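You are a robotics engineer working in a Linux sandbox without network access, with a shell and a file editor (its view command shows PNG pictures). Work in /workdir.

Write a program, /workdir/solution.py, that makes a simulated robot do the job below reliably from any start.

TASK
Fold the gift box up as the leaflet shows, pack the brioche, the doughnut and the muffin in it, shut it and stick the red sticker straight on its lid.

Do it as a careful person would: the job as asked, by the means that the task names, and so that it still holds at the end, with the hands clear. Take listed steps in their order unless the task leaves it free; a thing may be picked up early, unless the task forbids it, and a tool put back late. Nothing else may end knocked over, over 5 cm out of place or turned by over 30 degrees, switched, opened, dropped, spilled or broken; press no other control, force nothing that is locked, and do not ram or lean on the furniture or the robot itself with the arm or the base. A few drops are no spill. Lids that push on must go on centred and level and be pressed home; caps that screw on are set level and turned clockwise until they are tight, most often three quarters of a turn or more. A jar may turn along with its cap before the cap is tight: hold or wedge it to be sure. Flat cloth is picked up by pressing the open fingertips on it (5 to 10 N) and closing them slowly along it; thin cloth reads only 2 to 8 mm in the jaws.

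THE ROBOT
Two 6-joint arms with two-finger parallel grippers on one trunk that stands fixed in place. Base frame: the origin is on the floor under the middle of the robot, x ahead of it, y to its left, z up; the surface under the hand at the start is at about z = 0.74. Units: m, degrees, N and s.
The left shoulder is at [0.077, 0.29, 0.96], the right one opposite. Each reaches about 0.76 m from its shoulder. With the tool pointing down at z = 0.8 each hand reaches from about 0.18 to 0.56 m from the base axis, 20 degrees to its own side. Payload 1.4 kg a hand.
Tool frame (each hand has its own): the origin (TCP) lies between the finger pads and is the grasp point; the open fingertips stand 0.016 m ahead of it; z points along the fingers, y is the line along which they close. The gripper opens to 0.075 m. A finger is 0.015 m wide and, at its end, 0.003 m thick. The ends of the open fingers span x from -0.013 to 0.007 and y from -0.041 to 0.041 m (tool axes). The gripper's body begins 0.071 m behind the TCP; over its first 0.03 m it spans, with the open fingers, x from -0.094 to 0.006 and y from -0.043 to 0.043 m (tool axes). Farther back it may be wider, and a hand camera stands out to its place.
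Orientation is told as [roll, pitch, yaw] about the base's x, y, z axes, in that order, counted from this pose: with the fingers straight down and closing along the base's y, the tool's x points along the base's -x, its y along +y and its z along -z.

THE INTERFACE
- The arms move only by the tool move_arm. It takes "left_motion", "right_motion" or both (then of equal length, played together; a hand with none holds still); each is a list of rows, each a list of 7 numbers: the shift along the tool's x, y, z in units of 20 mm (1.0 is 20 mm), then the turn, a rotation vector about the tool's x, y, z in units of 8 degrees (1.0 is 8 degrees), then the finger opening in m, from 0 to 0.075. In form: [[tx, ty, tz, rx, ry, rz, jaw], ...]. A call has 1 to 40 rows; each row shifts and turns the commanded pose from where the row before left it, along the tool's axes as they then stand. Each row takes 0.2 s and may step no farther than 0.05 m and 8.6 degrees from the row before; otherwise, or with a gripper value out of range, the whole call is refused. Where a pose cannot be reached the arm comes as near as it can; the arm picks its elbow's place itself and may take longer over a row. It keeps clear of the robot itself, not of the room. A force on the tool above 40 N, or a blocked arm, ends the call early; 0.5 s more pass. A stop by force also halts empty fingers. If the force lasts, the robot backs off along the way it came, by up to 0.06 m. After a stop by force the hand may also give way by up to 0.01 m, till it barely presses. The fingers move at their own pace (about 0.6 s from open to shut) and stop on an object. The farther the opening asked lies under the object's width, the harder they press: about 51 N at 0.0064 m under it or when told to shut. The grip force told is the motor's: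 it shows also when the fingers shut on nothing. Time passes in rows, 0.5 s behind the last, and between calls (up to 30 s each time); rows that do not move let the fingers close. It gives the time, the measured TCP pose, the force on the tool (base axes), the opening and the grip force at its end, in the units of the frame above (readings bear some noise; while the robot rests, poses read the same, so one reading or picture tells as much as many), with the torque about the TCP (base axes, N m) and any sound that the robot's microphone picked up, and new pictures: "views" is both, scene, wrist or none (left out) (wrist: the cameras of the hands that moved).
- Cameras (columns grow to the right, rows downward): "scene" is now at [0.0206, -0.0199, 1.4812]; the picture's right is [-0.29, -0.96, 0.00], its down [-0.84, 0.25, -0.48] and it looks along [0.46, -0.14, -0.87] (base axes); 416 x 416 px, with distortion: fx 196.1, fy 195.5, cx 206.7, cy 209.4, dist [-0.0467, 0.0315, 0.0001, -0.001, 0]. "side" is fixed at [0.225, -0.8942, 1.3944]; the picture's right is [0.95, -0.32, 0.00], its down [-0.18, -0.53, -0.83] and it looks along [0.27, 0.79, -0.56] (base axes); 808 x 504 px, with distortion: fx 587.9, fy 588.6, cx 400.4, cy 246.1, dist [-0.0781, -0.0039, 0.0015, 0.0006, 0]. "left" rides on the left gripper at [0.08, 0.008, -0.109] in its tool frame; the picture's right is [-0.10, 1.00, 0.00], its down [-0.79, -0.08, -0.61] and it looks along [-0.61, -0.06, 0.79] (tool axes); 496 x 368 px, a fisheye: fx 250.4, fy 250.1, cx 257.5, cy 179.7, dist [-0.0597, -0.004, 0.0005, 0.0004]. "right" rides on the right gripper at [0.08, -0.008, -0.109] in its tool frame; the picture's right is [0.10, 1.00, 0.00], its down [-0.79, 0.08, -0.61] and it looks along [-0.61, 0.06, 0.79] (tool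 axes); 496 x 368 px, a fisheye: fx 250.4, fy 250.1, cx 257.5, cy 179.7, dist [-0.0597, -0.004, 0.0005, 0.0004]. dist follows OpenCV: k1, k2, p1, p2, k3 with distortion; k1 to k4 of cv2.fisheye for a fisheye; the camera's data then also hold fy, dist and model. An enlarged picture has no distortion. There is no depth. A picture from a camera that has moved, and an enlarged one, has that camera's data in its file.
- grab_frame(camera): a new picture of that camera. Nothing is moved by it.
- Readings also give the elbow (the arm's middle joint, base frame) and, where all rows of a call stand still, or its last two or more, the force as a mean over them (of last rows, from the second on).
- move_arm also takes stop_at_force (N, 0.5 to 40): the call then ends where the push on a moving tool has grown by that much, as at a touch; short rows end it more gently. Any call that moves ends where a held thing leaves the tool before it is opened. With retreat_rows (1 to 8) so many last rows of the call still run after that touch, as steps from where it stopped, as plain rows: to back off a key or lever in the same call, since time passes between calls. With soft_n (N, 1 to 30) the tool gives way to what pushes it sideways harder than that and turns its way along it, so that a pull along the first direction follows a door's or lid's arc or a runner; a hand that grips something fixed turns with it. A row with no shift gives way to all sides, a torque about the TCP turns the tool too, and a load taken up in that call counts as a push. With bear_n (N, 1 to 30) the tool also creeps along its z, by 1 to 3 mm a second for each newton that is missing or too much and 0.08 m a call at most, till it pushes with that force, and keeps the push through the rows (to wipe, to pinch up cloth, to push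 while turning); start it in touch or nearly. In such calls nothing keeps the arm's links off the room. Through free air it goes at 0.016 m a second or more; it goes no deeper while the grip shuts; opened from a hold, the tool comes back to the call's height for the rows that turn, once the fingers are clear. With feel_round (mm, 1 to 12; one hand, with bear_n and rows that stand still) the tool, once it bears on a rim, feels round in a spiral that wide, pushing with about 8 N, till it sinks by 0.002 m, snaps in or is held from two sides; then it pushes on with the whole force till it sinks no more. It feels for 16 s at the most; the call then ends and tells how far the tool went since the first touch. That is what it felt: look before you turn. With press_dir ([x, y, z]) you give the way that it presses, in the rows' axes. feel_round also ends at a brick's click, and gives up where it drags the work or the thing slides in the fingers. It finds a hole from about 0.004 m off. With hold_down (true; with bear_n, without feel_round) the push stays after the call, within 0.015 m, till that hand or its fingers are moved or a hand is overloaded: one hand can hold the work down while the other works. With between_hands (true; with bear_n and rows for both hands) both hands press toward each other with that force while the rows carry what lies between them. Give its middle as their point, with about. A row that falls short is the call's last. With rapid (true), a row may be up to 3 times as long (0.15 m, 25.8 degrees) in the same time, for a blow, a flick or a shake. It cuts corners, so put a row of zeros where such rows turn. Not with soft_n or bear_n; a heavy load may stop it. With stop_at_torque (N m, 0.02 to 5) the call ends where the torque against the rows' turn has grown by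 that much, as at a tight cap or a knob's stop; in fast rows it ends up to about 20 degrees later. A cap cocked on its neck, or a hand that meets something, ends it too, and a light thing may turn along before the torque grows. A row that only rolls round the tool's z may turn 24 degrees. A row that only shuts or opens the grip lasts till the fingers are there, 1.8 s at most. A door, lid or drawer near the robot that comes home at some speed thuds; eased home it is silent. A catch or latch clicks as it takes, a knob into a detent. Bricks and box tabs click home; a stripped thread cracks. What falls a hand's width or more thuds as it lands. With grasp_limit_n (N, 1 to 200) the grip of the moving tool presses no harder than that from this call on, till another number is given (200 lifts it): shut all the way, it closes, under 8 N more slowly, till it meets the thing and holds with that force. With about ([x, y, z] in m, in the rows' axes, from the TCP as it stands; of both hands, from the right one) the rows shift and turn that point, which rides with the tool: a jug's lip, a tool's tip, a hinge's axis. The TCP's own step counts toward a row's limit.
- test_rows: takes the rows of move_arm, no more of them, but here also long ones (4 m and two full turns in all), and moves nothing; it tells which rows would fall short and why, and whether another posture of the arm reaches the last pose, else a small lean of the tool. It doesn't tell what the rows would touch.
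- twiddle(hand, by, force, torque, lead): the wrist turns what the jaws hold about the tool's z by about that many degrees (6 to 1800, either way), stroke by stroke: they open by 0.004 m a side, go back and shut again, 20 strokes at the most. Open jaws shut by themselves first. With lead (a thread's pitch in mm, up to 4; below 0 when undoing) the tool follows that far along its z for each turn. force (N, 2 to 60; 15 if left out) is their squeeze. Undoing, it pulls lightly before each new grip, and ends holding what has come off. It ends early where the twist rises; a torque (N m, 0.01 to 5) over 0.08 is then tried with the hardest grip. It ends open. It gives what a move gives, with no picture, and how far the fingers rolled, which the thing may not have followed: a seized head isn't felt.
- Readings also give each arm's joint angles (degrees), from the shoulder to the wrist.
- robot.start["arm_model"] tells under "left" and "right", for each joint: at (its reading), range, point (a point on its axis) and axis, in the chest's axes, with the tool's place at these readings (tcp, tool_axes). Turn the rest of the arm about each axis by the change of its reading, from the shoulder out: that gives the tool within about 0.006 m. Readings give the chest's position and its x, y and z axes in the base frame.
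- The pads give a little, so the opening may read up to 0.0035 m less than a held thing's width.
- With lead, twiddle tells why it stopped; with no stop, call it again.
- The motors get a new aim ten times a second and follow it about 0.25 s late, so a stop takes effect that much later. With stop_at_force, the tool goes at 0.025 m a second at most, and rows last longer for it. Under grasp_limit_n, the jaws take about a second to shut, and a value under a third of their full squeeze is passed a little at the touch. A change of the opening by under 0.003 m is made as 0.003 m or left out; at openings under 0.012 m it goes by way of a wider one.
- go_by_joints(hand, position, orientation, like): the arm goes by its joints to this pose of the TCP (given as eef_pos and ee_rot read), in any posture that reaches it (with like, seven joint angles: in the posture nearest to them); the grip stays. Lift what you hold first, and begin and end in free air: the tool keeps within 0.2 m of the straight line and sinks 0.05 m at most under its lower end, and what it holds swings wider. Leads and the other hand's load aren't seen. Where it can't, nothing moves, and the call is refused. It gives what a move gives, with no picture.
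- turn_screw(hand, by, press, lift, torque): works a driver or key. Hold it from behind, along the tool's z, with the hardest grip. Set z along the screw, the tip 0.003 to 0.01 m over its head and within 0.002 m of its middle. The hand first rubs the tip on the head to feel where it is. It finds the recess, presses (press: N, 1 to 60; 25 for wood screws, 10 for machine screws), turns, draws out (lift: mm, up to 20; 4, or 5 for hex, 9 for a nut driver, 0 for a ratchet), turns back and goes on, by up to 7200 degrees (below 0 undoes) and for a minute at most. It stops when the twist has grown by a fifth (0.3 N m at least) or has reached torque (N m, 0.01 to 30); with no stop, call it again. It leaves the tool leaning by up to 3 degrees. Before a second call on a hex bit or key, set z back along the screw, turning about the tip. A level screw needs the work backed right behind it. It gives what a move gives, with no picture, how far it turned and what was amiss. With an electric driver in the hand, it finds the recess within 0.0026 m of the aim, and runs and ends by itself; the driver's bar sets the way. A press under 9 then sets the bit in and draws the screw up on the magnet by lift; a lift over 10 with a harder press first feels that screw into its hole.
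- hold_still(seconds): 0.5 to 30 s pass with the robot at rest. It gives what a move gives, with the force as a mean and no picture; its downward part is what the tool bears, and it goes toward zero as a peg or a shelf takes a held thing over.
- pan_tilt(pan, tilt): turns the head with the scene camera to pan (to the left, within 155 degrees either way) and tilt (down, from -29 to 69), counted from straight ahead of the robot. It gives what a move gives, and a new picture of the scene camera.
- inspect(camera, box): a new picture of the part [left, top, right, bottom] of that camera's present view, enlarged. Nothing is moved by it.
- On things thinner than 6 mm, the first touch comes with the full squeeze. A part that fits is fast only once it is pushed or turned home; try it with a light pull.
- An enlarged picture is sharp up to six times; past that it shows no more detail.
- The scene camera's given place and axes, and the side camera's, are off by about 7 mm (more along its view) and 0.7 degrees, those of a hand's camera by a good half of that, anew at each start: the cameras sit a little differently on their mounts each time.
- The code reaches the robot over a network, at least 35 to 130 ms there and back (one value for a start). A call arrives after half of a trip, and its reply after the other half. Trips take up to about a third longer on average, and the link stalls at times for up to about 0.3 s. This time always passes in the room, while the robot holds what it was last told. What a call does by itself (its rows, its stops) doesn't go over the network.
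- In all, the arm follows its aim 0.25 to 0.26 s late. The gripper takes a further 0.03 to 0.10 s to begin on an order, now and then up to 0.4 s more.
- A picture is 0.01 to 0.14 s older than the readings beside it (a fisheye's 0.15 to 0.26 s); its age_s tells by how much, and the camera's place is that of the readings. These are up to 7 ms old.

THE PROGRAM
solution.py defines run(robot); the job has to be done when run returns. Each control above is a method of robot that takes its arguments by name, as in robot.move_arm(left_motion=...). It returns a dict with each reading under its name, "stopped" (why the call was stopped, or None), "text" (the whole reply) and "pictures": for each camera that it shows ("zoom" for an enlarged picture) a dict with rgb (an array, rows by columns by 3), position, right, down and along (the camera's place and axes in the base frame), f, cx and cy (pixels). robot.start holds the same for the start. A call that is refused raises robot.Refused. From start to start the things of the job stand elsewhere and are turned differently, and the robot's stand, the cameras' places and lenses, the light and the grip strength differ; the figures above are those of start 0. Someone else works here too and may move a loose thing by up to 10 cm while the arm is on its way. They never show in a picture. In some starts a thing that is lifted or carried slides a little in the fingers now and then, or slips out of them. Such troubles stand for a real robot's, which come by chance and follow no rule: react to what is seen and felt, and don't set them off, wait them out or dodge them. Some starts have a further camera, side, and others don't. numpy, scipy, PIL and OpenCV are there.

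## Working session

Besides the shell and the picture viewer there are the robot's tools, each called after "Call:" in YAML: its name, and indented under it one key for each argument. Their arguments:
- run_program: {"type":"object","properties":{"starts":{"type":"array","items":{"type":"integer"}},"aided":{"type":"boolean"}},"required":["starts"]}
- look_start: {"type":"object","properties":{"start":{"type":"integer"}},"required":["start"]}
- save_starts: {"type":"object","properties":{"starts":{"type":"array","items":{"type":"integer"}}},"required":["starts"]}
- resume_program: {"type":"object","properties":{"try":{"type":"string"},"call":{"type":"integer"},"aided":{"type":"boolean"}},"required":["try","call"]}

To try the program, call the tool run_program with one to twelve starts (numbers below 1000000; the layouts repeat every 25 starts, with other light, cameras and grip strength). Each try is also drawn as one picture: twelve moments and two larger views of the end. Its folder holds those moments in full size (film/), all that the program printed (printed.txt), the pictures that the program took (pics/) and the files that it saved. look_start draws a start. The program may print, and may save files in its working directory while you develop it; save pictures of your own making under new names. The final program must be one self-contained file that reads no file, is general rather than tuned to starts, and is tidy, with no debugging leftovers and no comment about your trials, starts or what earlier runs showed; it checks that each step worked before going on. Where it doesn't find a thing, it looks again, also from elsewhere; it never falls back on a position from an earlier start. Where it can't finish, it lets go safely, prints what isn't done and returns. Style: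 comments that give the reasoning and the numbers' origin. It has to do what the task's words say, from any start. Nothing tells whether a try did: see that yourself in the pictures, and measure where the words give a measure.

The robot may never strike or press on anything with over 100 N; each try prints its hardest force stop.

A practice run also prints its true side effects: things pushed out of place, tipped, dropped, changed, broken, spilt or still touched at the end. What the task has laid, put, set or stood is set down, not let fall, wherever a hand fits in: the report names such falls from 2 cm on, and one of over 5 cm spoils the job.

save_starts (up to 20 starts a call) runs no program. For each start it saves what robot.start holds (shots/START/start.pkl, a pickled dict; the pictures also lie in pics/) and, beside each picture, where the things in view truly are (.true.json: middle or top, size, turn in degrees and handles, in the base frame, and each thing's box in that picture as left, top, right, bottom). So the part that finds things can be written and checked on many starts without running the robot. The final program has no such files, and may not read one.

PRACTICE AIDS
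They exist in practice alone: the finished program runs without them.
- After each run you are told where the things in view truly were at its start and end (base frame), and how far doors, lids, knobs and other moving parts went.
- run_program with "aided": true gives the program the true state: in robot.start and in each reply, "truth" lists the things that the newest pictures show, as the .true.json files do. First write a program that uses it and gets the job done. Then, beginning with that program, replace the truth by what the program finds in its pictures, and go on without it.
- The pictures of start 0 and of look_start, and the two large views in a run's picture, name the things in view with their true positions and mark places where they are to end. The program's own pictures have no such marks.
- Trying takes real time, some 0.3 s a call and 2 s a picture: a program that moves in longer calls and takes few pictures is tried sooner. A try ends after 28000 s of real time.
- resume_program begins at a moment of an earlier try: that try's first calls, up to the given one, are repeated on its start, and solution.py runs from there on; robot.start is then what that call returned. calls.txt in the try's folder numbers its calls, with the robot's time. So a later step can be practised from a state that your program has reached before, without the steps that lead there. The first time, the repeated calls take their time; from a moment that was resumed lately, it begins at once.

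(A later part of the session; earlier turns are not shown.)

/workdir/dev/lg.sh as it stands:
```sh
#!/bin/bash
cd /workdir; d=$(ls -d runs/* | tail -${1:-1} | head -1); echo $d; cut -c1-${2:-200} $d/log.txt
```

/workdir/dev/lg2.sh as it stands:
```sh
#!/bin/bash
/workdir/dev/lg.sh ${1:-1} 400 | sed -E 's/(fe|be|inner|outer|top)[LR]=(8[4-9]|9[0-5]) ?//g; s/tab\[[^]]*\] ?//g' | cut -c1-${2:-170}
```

Call:
resume_program:
  try: "046_start18"
  call: 478
  aided: true

```text
start 18: the program ran to its end; ended at 771 s after 18 calls; force stops 0; side effects: none; picture: runs/047_start18/film.png
truly, at the start (base frame, m): gift box middle [0.347, -0.084, 0.741], turned -59.0 degrees; brioche middle [0.295, 0.195, 0.757]; gift box inside top [0.35, -0.082, 0.742], turned -59.0 degrees; doughnut middle [0.386, 0.196, 0.758]; muffin middle [0.475, 0.192, 0.758]; red sticker middle [0.473, -0.453, 0.815], turned -110.0 degrees; gift box left back ear middle [0.343, 0.073, 0.741], turned to 0.0 degrees (shut 90.0, open 0.0); gift box left inner wall middle [0.241, 0.09, 0.741], turned to 0.0 degrees (shut 90.0, open 0.0); gift box left wall top middle [0.256, 0.065, 0.741], turned to 0.0 degrees (shut 90.0, open 0.0); cocoa bun packet middle [0.355, -0.74, 0.819], turned -90.0 degrees; gift box left outer wall middle [0.272, 0.039, 0.741], turned to 0.0 degrees (shut 90.0, open 0.0); gift box left lid wing middle [0.417, 0.108, 0.741], turned to 0.0 degrees (shut 90.0, open 0.0); label feeder middle [0.518, -0.469, 0.777], turned -110.0 degrees; sugared bun packet middle [0.445, -0.74, 0.819], turned -85.0 degrees; gift box left front ear middle [0.209, -0.009, 0.741], turned to -0.0 degrees (shut 90.0, open 0.0); gift box back wall middle [0.415, -0.043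, 0.741], turned to -0.0 degrees (shut 90.0, open 0.0)
truly, at the end (base frame, m): gift box middle [0.363, -0.115, 0.741], turned -108.0 degrees; brioche middle [0.34, -0.174, 0.759]; gift box inside top [0.366, -0.117, 0.742], turned -108.0 degrees; doughnut middle [0.363, -0.114, 0.76]; muffin middle [0.38, -0.06, 0.76]; red sticker middle [0.473, -0.453, 0.815], turned -110.0 degrees; gift box right lid wing middle [0.327, -0.214, 0.811], turned to 95.6 degrees (shut 90.0, open 0.0); gift box right wall top middle [0.327, -0.223, 0.797], turned to 85.2 degrees (shut 90.0, open 0.0); gift box right outer wall middle [0.327, -0.226, 0.769], turned to 89.5 degrees (shut 90.0, open 0.0); gift box right inner wall middle [0.328, -0.221, 0.77], turned to 94.0 degrees (shut 90.0, open 0.0); gift box tuck flap middle [0.31, -0.098, 0.849], turned to 55.4 degrees (shut 90.0, open 0.0); gift box lid middle [0.372, -0.118, 0.827], turned to 52.5 degrees (shut 90.0, open 0.0); label feeder middle [0.518, -0.469, 0.777], turned -110.0 degrees; gift box back wall middle [0.411, -0.131, 0.769], turned to 91.3 degrees (shut 90.0, open 0.0); gift box front wall middle [0.313, -0.099, 0.769], turned to 89.5 degrees (shut 90.0, open 0.0); gift box left lid wing middle [0.392, -0.014, 0.811], turned to 95.2 degrees (shut 90.0, open 0.0)
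truly, parts that move: gift box left back ear turns from 90 (shut) to 0 (open) degrees: 0 at the start, 0 to 89.5 on the way, 89.5 at the end; gift box left inner wall turns from 90 (shut) to 0 (open) degrees: 0 at the start, 0 to 92.1 on the way, 92 at the end; gift box left wall top turns from 90 (shut) to 0 (open) degrees: 0 at the start, 0 to 88.3 on the way, 88.2 at the end; gift box left outer wall turns from 90 (shut) to 0 (open) degrees: 0 at the start, 0 to 89.6 on the way, 89.6 at the end; gift box left lid wing turns from 90 (shut) to 0 (open) degrees: 0 at the start, 0 to 172 on the way, 95.2 at the end; gift box left front ear turns from 90 (shut) to 0 (open) degrees: -0 at the start, -0 to -0 on the way, -0 at the end; gift box back wall turns from 90 (shut) to 0 (open) degrees: -0 at the start, -0 to 91.4 on the way, 91.3 at the end; gift box right lid wing turns from 90 (shut) to 0 (open) degrees: 1.2 at the start, 1.2 to 172 on the way, 95.6 at the end
```

```bash
cd /workdir; dev/lg2.sh
```

```text
runs/047_start18
seen 0.5294763446182575 45.14888978747954
#483 748 95 err[-2. -0.  3.] w=46.4 F[-0. -0.  3.] box[0. 0. 1.] 0 t0 front=89 back=90 lid=8 tuck=79 wingL=95 wingR=96 
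#484 750 114 err[-4. -1.  5.] w=31.2 F[-1.  1.  5.] box[0. 0. 1.] 0 t0 front=89 back=90 lid=8 tuck=98 wingL=95 wingR=96 
#485 751 28 err[-7. -0.  1.] w=34.2 F[0. 1. 4.] box[0. 0. 1.] 0 t0 front=89 back=91 lid=35 tuck=99 wingL=95 wingR=96 
#486 752 squeezed err[-4.  0. -0.] w=29.6 F[-1.  0.  3.] box[6. 0. 1.] 0 t0 front=89 back=91 lid=36 tuck=102 wingL=95 wingR=96 
seen 40.00152825586344 105.31014492104886
#488 754 54 err[-6.  0.  0.] w=29.2 F[1. 2. 2.] box[6. 0. 1.] 0 t0 front=89 back=91 lid=46 tuck=92 wingL=95 wingR=96 
#489 755 70 err[-5. -1. -1.] w=31.8 F[-1.  1.  2.] box[15.  1.  1.] 3 t0 front=89 back=91 lid=63 tuck=74 wingL=95 wingR=96 
#490 757 72 err[-0. -0.  2.] w=52.0 F[ 0. -0.  1.] box[15.  1.  1.] 3 t0 front=89 back=91 lid=69 tuck=70 wingL=95 wingR=96 
#492 764 90 err[-2. -1. -0.] w=52.0 F[ 0. -1.  1.] box[15.  1.  1.] 3 t0 front=90 back=91 lid=86 tuck=55 wingL=95 wingR=96 
#493 766 rest err[-1. -1. -3.] w=52.0 F[-1.  1. -1.] box[14.  1.  1.] 2 t0 front=90 back=91 lid=52 tuck=55 wingL=95 wingR=96 
#496 770 end  box[0. 0. 1.] 0 t0 front=90 back=91 lid=52 tuck=55 wingL=95 wingR=96 
```

```bash
cd /workdir; ls; ls src dev runs | head -150; wc -l src/*.py
```

```text
__pycache__
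dev
mock
pics
runs
shots
solution.py
src
start0
dev:
a1.py
a2.py
a3.py
a4.py
a5.py
a6.py
a7.py
a8.py
a9.py
aid.py
blank_rect.png
boxmodel.py
cal.pkl
ck.py
e1.py
e10.py
e11.py
e12.py
e13.py
e14.py
e15.py
e16.py
e17.py
e18.py
e19.py
e2.py
e20.py
e21.py
e22.py
e23.py
e24.py
e3.py
e4.py
e5.py
e6.py
e7.py
e8.py
e9.py
ik.py
lay.py
ld.py
lg.sh
lg2.sh
lib0.py
lib1.py
m.png
m1.png
mk.sh
montage.py
probe_fit.py
probe_fit2.py
u.py

runs:
003_start0
004_start0
005_start16
006_start22
007_start21
008_start21
009_start21
010_start21
011_start21
012_start21
013_start21
014_start21
015_start21
016_start21
017_start21
018_start21
019_start21
020_start21
021_start21
022_start21
023_start21
024_start21
025_start0
025_start21
025_start6
026_start18
027_start18
028_start18
029_start18
030_start18
031_start18
032_start21
033_start18
034_start18
035_start18
036_start18
037_start18
038_start18
039_start18
040_start18
041_start18
042_start18
043_start18
044_start18
045_start18
046_start18
047_start18

src:
a_geometry.py
b_vision.py
c_hand.py
c_station.py
d_fold.py
d_sides.py
d_top.py
e_job.py
  235 src/a_geometry.py
  202 src/b_vision.py
  223 src/c_hand.py
   42 src/c_station.py
  198 src/d_fold.py
  176 src/d_sides.py
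  160 src/d_top.py
  130 src/e_job.py
 1366 total
```

```bash
cd /workdir; cat src/a_geometry.py src/b_vision.py
```

```text
import re

import cv2
import numpy as np
from scipy.spatial import cKDTree
from scipy.spatial.transform import Rotation

TABLE = 0.74
U, V, W = np.eye(3)


class Trouble(Exception):
    """A step did not go as it should; the caller looks again and retries, or gives up."""


# ---------------------------------------------------------------- geometry

def vec(*values):
    return np.array(values, float)


def unit(v):
    v = np.asarray(v, float)
    return v / np.linalg.norm(v, axis=-1, keepdims=True)


def sin(degrees):
    return np.sin(np.radians(degrees))


def cos(degrees):
    return np.cos(np.radians(degrees))


def turn(rotvec):
    return Rotation.from_rotvec(rotvec).as_matrix()


def rotvec(R):
    return Rotation.from_matrix(R).as_rotvec()


def rot(axis, degrees):
    return turn(unit(axis) * np.radians(degrees))


def heading(R):
    return np.degrees(np.arctan2(R[1, 0], R[0, 0]))


def wrap(degrees):
    return (degrees + 180) % 360 - 180


def tool(body, jaws):
    """Tool axes for a hand whose body lies in one direction and whose jaws close along another."""
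    z = -unit(body)
    y = unit(jaws - z * np.dot(jaws, z))
    return np.stack([np.cross(y, z), y, z], 1)


# ---------------------------------------------------------------- the arms

# Lengths and ranges are those of robot.start["arm_model"]; side is +1 for left, -1 for right.
UPPER_ARM, FOREARM, WRIST, ELBOW_KINK = 0.264, 0.2522, 0.074, 13.76
TCP_FROM_WRIST = vec(0.044, 0, 0.1663)
# The elbow counts as at its end 10 degrees before the arm is straight.
JOINT_RANGE = np.array([[-148, 173], [-88, 118], [24, 175], [-88, 88], [2, 178], [-118, 118]])
# N m per radian: the torque that is read, over the lag of each joint behind its command.
JOINT_STIFFNESS = vec(80, 80, 80, 10, 10, 10)


def joints(side, p, R):
    """Joint angles for TCP poses, nan where they are too far away."""
    x, y, z = R[..., 0], R[..., 1], R[..., 2]
    at = p - R @ TCP_FROM_WRIST - vec(0.06, 0.3 * side, 0.96)
    swing = np.arctan2(at[..., 1], at[..., 0])
    c, s = np.cos(swing), np.sin(swing)
    dip = np.arctan2(-z[..., 2], z[..., 0] * c + z[..., 1] * s)
    out = np.hypot(at[..., 0], at[..., 1]) - 0.02 - WRIST * np.cos(dip)
    up = at[..., 2] + WRIST * np.sin(dip)
    d = np.hypot(out, up)
    with np.errstate(invalid="ignore"):
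        lift = np.arccos((UPPER_ARM**2 + d**2 - FOREARM**2) / (2 * UPPER_ARM * d))
        bend = np.arccos((d**2 - UPPER_ARM**2 - FOREARM**2) / (2 * UPPER_ARM * FOREARM))
        sideways = np.arcsin(z[..., 1] * c - z[..., 0] * s)
    shoulder = np.arctan2(out, up) - lift
    elbow = bend + np.radians(ELBOW_KINK)
    axis = np.stack([np.sin(dip) * c, np.sin(dip) * s, np.cos(dip)], -1)
    roll = np.arctan2(np.sum(axis * y, -1), -np.sum(axis * x, -1))
    return np.degrees(np.stack([-side * swing, shoulder, elbow, dip - shoulder - elbow + np.pi / 2,
                                np.pi / 2 + side * sideways, -side * roll], -1))


def forward(side, q):
    """TCP positions, tool axes, and the places of elbow and wrist joints, for joint angles."""
    q1, q2, q3, q4, q5, q6 = np.moveaxis(np.asarray(q, float)[..., None], -2, 0)
    out = cos(q1) * U - side * sin(q1) * V
    across = np.cross(W, out)
    elbow = vec(0.06, 0.3 * side, 0.96) + (0.02 + UPPER_ARM * sin(q2)) * out + UPPER_ARM * cos(q2) * W
    slope, dip = q2 + q3 - ELBOW_KINK, q2 + q3 + q4 - 90
    knuckle = elbow + FOREARM * (sin(slope) * out + cos(slope) * W)
    ahead = cos(dip) * out - sin(dip) * W
    wrist = knuckle + WRIST * ahead
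    z = sin(q5) * ahead - side * cos(q5) * across
    back = -sin(dip) * out - cos(dip) * W
    x = cos(q6) * back - side * sin(q6) * np.cross(z, back)
    R = np.stack([x, np.cross(z, x), z], -1)
    return wrist + R @ TCP_FROM_WRIST, R, (elbow, knuckle, wrist, back)


def jacobian(side, q):
    """Shift and turn of the TCP for a radian of each joint."""
    p, R, _ = forward(side, q[..., None, :] + np.vstack([np.zeros(6), np.degrees(1e-5) * np.eye(6)]))
    spin = np.cross(R[..., :1, :, :], R[..., 1:, :, :], axis=-2).sum(-1) / 2
    return np.swapaxes(np.concatenate([p[..., 1:, :] - p[..., :1, :], spin], -1), -1, -2) / 1e-5


def wind_up(side, q, wrench):
    """How many degrees the command has to lead the soft joints for the hand to exert a wrench."""
    return np.degrees(np.einsum("...ij,...i->...j", jacobian(side, q), wrench) / JOINT_STIFFNESS)


def joint_margin(q):
    margin = np.minimum(q - JOINT_RANGE[:, 0], JOINT_RANGE[:, 1] - q).min(-1)
    return np.nan_to_num(margin, nan=-99)


def hand_balls(jaw):
    """Balls (x, y, z, radius in the tool's axes) that cover fingers, body, motor and camera."""
    finger = [(1, 2, 11, 5), (-3, 3, 0, 8), (-8, 4, -16, 12), (-8, 6, -40, 14), (-34, 6, -36, 14),
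              (-58, 8, -48, 14), (-82, 8, -56, 14), (-8, 8, -62, 14)]
    balls = [(x, k * (jaw * 500 + y), z, r) for x, y, z, r in finger for k in (-1, 1)]
    balls += [(x, y, -86, 19) for x in (-10, -44, -78) for y in (-27, 0, 27)]
    balls += [(-44, 0, z, 34) for z in (-115, -140, -166)]
    balls += [(20, 0, -124, 14), (50, 0, -123, 12), (90, 0, -120, 22)]
    return np.array(balls) / 1000


def arm_balls(side, q, jaw):
    """Centres and radii of balls that cover the hand and the arm from the elbow on."""
    p, R, (elbow, knuckle, wrist, back) = forward(side, q)
    hand = hand_balls(jaw)
    centres = p[..., None, :] + np.einsum("...ij,nj->...ni", R, hand[:, :3])
    # The fifth joint's motor stands 95 mm out from the wrist.
    links = [wrist - 0.032 * back, wrist - 0.066 * back, knuckle + (wrist - knuckle) / 2]
    links += [knuckle + (elbow - knuckle) * k for k in np.linspace(0, 1, 6)]
    return np.concatenate([centres, np.stack(links, -2)], -2), np.r_[hand[:, 3], 0.036, 0.036, [0.04] * 7]


# ---------------------------------------------------------------- the blank

def blank_panels():
    """Each panel's parent, hinge and outline, in mm on the flat blank: u runs from the middle of
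    the base towards the lid, v to the left. The outlines were measured in enlarged pictures."""
    def whole(half):
        return half + [(u, -v) for u, v in half[::-1]]

    panels = {
        "base": (None, None, whole([(-52, 115.7), (52, 115.7)])),
        "front": ("base", (0, -52), whole([(-52, 113.9), (-108.2, 113.9), (-108.2, 10.8),
                                           (-102.8, 9.5), (-99, 5.6), (-97.3, 0.5)])),
        "back": ("base", (0, 52), whole([(52, 113.9), (107.8, 113.9)])),
        "lid": ("back", (0, 107.8), whole([(107.8, 108), (209.3, 108)])),
        "tuck": ("lid", (0, 209.3), whole([(209.3, 103.6), (239.2, 103.6), (245.8, 102.1),
                                           (253.3, 97.5), (258.4, 89.8), (260.2, 81)]))}
    ear = [(54.5, 113.5), (54.5, 158.7), (58, 162), (91, 162), (105, 137), (106.5, 113.5)]
    wing = [(110.3, 107.7), (111.3, 116.3), (114.5, 123.3), (120, 131), (130.5, 141),
            (140.2, 148.2), (153.5, 155.8), (187.8, 155.8), (205.3, 107.7)]
    for side, s in SIDE_NAME.items():
        for name, parent, hinge, outline in (
                ("front_ear", "front", 113.5, [(-u, v) for u, v in ear]),
                ("back_ear", "back", 113.5, ear),
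                ("outer", "base", 115.7, [(-53, 115.7), (-53, 171.8), (53, 171.8), (53, 115.7)]),
                ("top", "outer" + s, 171.8, [(-50, 171.8), (-49.8, 176.4), (49.8, 176.4), (50, 171.8)]),
                ("inner", "top" + s, 176.4, [(-49.8, 176.4), (-47, 231.8), (47, 231.8), (49.8, 176.4)]),
                ("wing", "lid", 107.7, wing)):
            panels[name + s] = (parent, (1, side * hinge), [(u, side * v) for u, v in outline])
    return panels


SIDE_NAME = {1: "_left", -1: "_right"}
PANELS = blank_panels()
HINGES = list(PANELS)[1:]


def panel_mask(outline):
    """The panel on a grid of half millimetres, 275 mm each way from the middle of the base."""
    mask = np.zeros((1100, 1100), np.uint8)
    cv2.fillPoly(mask, [np.round((np.array(outline)[:, ::-1] + 275) * 2).astype(np.int32)], 1)
    return mask.astype(bool)


MASKS = {name: panel_mask(outline) for name, (_, _, outline) in PANELS.items()}
SURFACE = {name: (np.argwhere(mask[::12, ::12, None]) * 6 - vec(275, 275, 0)) / 1000
           for name, mask in MASKS.items()}


def panel_frames(angles):
    """For each panel, the turn and shift that take it from the flat blank to the folded box."""
    frames = {"base": (np.eye(3), vec(0, 0, 0.00075))}
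    for name in HINGES:
        parent, (axis, at), _ = PANELS[name]
        angle = angles.get(name, 0) * np.sign(at)
        R = np.eye(3)
        R[axis, axis] = R[2, 2] = cos(angle)
        R[2, axis], R[axis, 2] = sin(angle), -sin(angle)
        pivot = np.eye(3)[axis] * at / 1000
        parent_R, parent_t = frames[parent]
        frames[name] = (parent_R @ R, parent_t + parent_R @ (pivot - R @ pivot))
    return frames


class Box:
    """Where the box stands (R, p) and how far each hinge is folded."""

    def __init__(self, R, p, angles=()):
        self.R, self.p = R, p
        self.angles = {**dict.fromkeys(HINGES, 0.0), **dict(angles)}

    def world(self, mm):
        return self.p + np.asarray(mm) @ self.R.T / 1000

    def local(self, p):
        return (p - self.p) @ self.R * 1000

    def on(self, panel, u, v, lift=0, **angles):
        """Where a point of the flat blank is now, in mm in the box's axes."""
        R, t = panel_frames({**self.angles, **angles})[panel]
        return R @ vec(u, v, lift) + t * 1000

    def surface(self):
        frames = panel_frames(self.angles)
        points = np.vstack([SURFACE[name] @ R.T + t for name, (R, t) in frames.items()])
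        return self.world(points * 1000)


# ---------------------------------------------------------------- pictures

class View:
    """A picture and its camera; the columns of R are the picture's right, down and line of sight."""

    def __init__(self, picture):
        self.data, self.rgb = picture, picture["rgb"]
        self.p = vec(*picture["position"])
        self.R = np.stack([picture["right"], picture["down"], picture["along"]], 1).astype(float)
        self.focal = vec(picture["f"], picture.get("fy", picture["f"]))
        self.centre = vec(picture["cx"], picture["cy"])

    def move(self, R, t):
        self.p, self.R = R @ self.p + t, R @ self.R
        return self

    def project(self, points):
        d = (points - self.p) @ self.R
        flat, k = d[..., :2] / np.maximum(d[..., 2:], 1e-3), self.data.get("dist")
        if k is not None:
            r = np.linalg.norm(flat, axis=-1, keepdims=True) + 1e-9
            if self.data["model"] == "fisheye":
                angle = np.arctan(r)
                flat = flat * angle * np.polyval([*k[::-1], 1], angle**2) / r
            else:
                # The two tangential terms are under half a pixel and are left out.
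                flat = flat * np.polyval([k[4], k[1], k[0], 1], r**2)
        return flat * self.focal + self.centre

    def rays(self, pixels):
        """Directions through pixels of an enlarged picture, which has no distortion."""
        flat = (np.asarray(pixels, float) - self.centre) / self.focal
        return unit(np.concatenate([flat, np.ones_like(flat[..., :1])], -1) @ self.R.T)

    def on_level(self, pixels, z):
        rays = self.rays(pixels)
        return self.p + rays * (z - self.p[2]) / rays[..., 2:]

    def colours(self, points, image):
        pixels = self.project(points).astype(np.float32).reshape(len(points), -1, 2)
        found = cv2.remap(image, pixels[..., 0], pixels[..., 1], cv2.INTER_LINEAR)
        return found.reshape(points.shape[:-1] + image.shape[2:])


def is_pink(rgb):
    """Pink has more red than green, and, unlike wood or pastry, about as much blue as green."""
    r, g, b = np.moveaxis(rgb.astype(np.float32), -1, 0)
    tone = (r - g) / (r + g + 20)
    return (tone > 0.045) & (tone < 0.33) & (b > 0.82 * g)


def outline_samples():
    """Points every 4 mm along all panels' outlines: owner, place, direction and outward normal."""
    rows = []
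    for owner, (_, _, outline) in enumerate(PANELS.values()):
        corners = np.c_[outline, np.zeros(len(outline))] / 1000
        following = np.roll(corners, -1, 0)
        up = unit(np.cross(corners, following).sum(0))
        for a, b in zip(corners, following):
            count = int(np.linalg.norm(b - a) / 0.004 + 0.3)
            rows += [(owner, a + (b - a) * (k + 0.5) / count, unit(b - a), np.cross(unit(b - a), up))
                     for k in range(count)]
    return [np.array(column) for column in zip(*rows)]


def carried_by(hinge):
    """Which panels move when this hinge turns."""
    def hangs_on(name):
        return name is not None and (name == hinge or hangs_on(PANELS[name][0]))
    return np.array([hangs_on(name) for name in PANELS])


OWNER, EDGE_AT, EDGE_ALONG, EDGE_OUT = outline_samples()
CARRIED = {hinge: carried_by(hinge) for hinge in HINGES}


def placed_frames(box):
    frames = panel_frames(box.angles).values()
    return np.array([box.R @ R for R, _ in frames]), np.array([box.p + box.R @ t for _, t in frames])


def first_panel(frames, eye, rays):
    """The panel that each ray meets first, or -1."""
    nearest, who = np.full(len(rays), np.inf), np.full(len(rays), -1)
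    for index, (R, t, mask) in enumerate(zip(*frames, MASKS.values())):
        origin, d = (eye - t) @ R, rays @ R
        along = -origin[2] / np.where(np.abs(d[:, 2]) < 1e-9, 1e-9, d[:, 2])
        cell = np.clip(np.round((origin[:2] + along[:, None] * d[:, :2]) * 2000 + 550), 0, 1099).astype(int)
        hit = mask[cell[:, 0], cell[:, 1]] & (along > 0) & (along < nearest)
        nearest[hit], who[hit] = along[hit], index
    return who


def hidden(eye, points, balls):
    """Whether one of the balls lies between the eye and each point."""
    centres, radii = balls
    rays, offsets = unit(points - eye), centres - eye
    along = rays @ offsets.T
    miss = np.sum(offsets**2, 1) - along**2
    return ((miss < radii**2) & (along > 0.05) & (along < np.linalg.norm(points - eye, axis=1)[:, None])).any(1)


class Edges:
    """The box's edges that a camera should see, and how the picture changes across each."""

    def __init__(self, view, box, balls, reach, only=None):
        Rs, ts = frames = placed_frames(box)
        index = np.arange(len(OWNER)) if only is None else np.flatnonzero(only[OWNER])
        R = Rs[OWNER[index]]
        points = np.einsum("nij,nj->ni", R, EDGE_AT[index]) + ts[OWNER[index]]
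        sight = unit(points - view.p)
        across = unit(np.cross(sight, np.einsum("nij,nj->ni", R, EDGE_ALONG[index])) + 1e-12)
        facing = np.einsum("nij,nj,ni->n", R, EDGE_OUT[index], across)
        across *= np.sign(facing)[:, None]
        behind = first_panel(frames, view.p, points + 0.003 * across - view.p)
        seen = first_panel(frames, view.p, points - 0.0012 * across - view.p) == OWNER[index]
        # Two panels that lie nearly parallel are lit alike and show no edge between them.
        seen &= (behind < 0) | (np.abs(np.sum(Rs[behind][:, :, 2] * R[:, :, 2], 1)) < 0.97)
        pixel = view.project(points)
        seen &= (pixel > 4).all(1) & (pixel < np.array(view.rgb.shape[1::-1]) - 4).all(1)
        seen &= (np.abs(facing) > 0.15) & ~hidden(view.p, points, balls)
        self.index, self.points, self.across = index[seen], points[seen], across[seen]
        self.outline = behind[seen] < 0
        # The card is 1.5 mm thick, so its outline stands out from its middle plane.
        self.proud = 0.00075 * np.abs(np.sum(R[seen][:, :, 2] * self.across, 1))
        self.offsets = np.linspace(-1, 1, 61) * (reach + 0.004)
        self.strength = np.zeros((seen.sum(), 61))
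        if seen.any():
            self.measure(view, reach)

    def measure(self, view, reach):
        if not hasattr(view, "smooth"):
            view.smooth = cv2.GaussianBlur(view.rgb.astype(np.float32), (0, 0), 0.8)
        line = self.points[:, None] + (self.proud[:, None] + self.offsets)[..., None] * self.across[:, None]
        rgb = view.colours(line, view.smooth)
        pixel = np.median(np.linalg.norm(self.points - view.p, axis=1)) / view.focal[0]
        gap = int(np.clip(np.ceil(max(0.001, 1.8 * pixel) / (self.offsets[1] - self.offsets[0])), 1, 12))
        inside, outside = rgb[:, :-2 * gap], rgb[:, 2 * gap:]
        red = (inside[..., 0] - inside[..., 1]) - (outside[..., 0] - outside[..., 1])
        against_room = np.where(is_pink(outside), 0, np.maximum(red, 0) / (inside[..., 0] + 10))
        shade = np.abs(np.log((inside.sum(-1) + 10) / (outside.sum(-1) + 10)))
        against_card = np.where(is_pink(outside), np.maximum(shade - 0.02, 0), 0)
        step = np.where(self.outline[:, None], against_room, against_card) * is_pink(inside)
        self.strength[:, gap:-gap] = step
        self.strength[:, np.abs(self.offsets) > reach + 0.002] = 0
        self.gap = gap

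    def found(self, reach):
        """How far out each edge was found, and how much that is to be trusted."""
        best = (np.sqrt(self.strength) * np.exp(-0.5 * (self.offsets / reach)**2)).argmax(1)[:, None]
        window = np.clip(best + np.arange(-2 * self.gap, 2 * self.gap + 1), 0, 60)
        strength = np.take_along_axis(self.strength, window, 1)
        weight = np.maximum(strength - 0.5 * strength.max(1, keepdims=True), 0)
        offset = (weight * self.offsets[window]).sum(1) / (weight.sum(1) + 1e-9)
        return offset, np.minimum(strength.max(1) / 0.08, 1)


def fit_box(view, box, balls, pivot, doubt, hinges, reaches=(0.014, 0.008, 0.004, 0.0025, 0.0025)):
    """Fits the box to a picture. doubt is the covariance of its shift and turn about the pivot;
    hinges gives the spread of each angle in degrees. Returns the box, the shift and turn, the
    covariance of all that was fitted, and the share of the edges that were found in place."""
    names = list(hinges)
    prior = np.zeros((6 + len(names),) * 2)
    prior[:6, :6] = np.linalg.inv(doubt)
    prior[6:, 6:] = np.diag(1 / np.radians([hinges[name] for name in names])**2)
    x, fitted = np.zeros(len(prior)), box
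    for reach in reaches:
        edges = Edges(view, fitted, balls, reach)
        if len(edges.index) < 12:
            return box, np.zeros(6), np.linalg.inv(prior), 0
        offset, trust = edges.found(reach)
        target = edges.points + offset[:, None] * edges.across
        owner = OWNER[edges.index]
        for _ in range(4):
            Rs, ts = placed_frames(fitted)
            points = np.einsum("nij,nj->ni", Rs[owner], EDGE_AT[edges.index]) + ts[owner]
            miss = np.sum((points - target) * edges.across, 1)
            columns = [edges.across, np.cross(points - pivot, edges.across)]
            for name in names:
                k, (axis, at) = list(PANELS).index(name), PANELS[name][1]
                spin = Rs[k] @ np.cross(np.eye(3)[axis], W) * np.sign(at)
                motion = np.cross(spin, points - ts[k] - Rs[k][:, axis] * at / 1000)
                columns.append((np.sum(motion * edges.across, 1) * CARRIED[name][owner])[:, None])
            J = np.hstack(columns)
            # Neighbouring samples share their errors, hence 1.5 mm each though an edge is found to 0.3 mm.
            weight = trust / (1 + (miss / max(0.0008, reach / 4))**2) / 0.0015**2
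            information = prior + J.T @ (J * weight[:, None])
            x -= np.linalg.solve(information, J.T @ (weight * miss) + prior @ x)
            angles = {name: box.angles[name] + np.degrees(change) for name, change in zip(names, x[6:])}
            fitted = Box(turn(x[3:6]) @ box.R, pivot + x[:3] + turn(x[3:6]) @ (box.p - pivot), {**box.angles, **angles})
    share = np.mean(((trust > 0.3) & (np.abs(miss) < 0.0015))[edges.outline]) if edges.outline.any() else 0
    return fitted, x[:6], np.linalg.inv(information), share


def scan_hinge(view, box, balls, name, angles):
    """The angle at which the edges that hang on this hinge match the picture best."""
    def score(angle):
        edges = Edges(view, Box(box.R, box.p, {**box.angles, name: angle}), balls, 0.002, CARRIED[name])
        return np.sum(np.minimum(edges.strength.max(1) / 0.08, 1) - 0.4)
    return max(angles, key=score)
```

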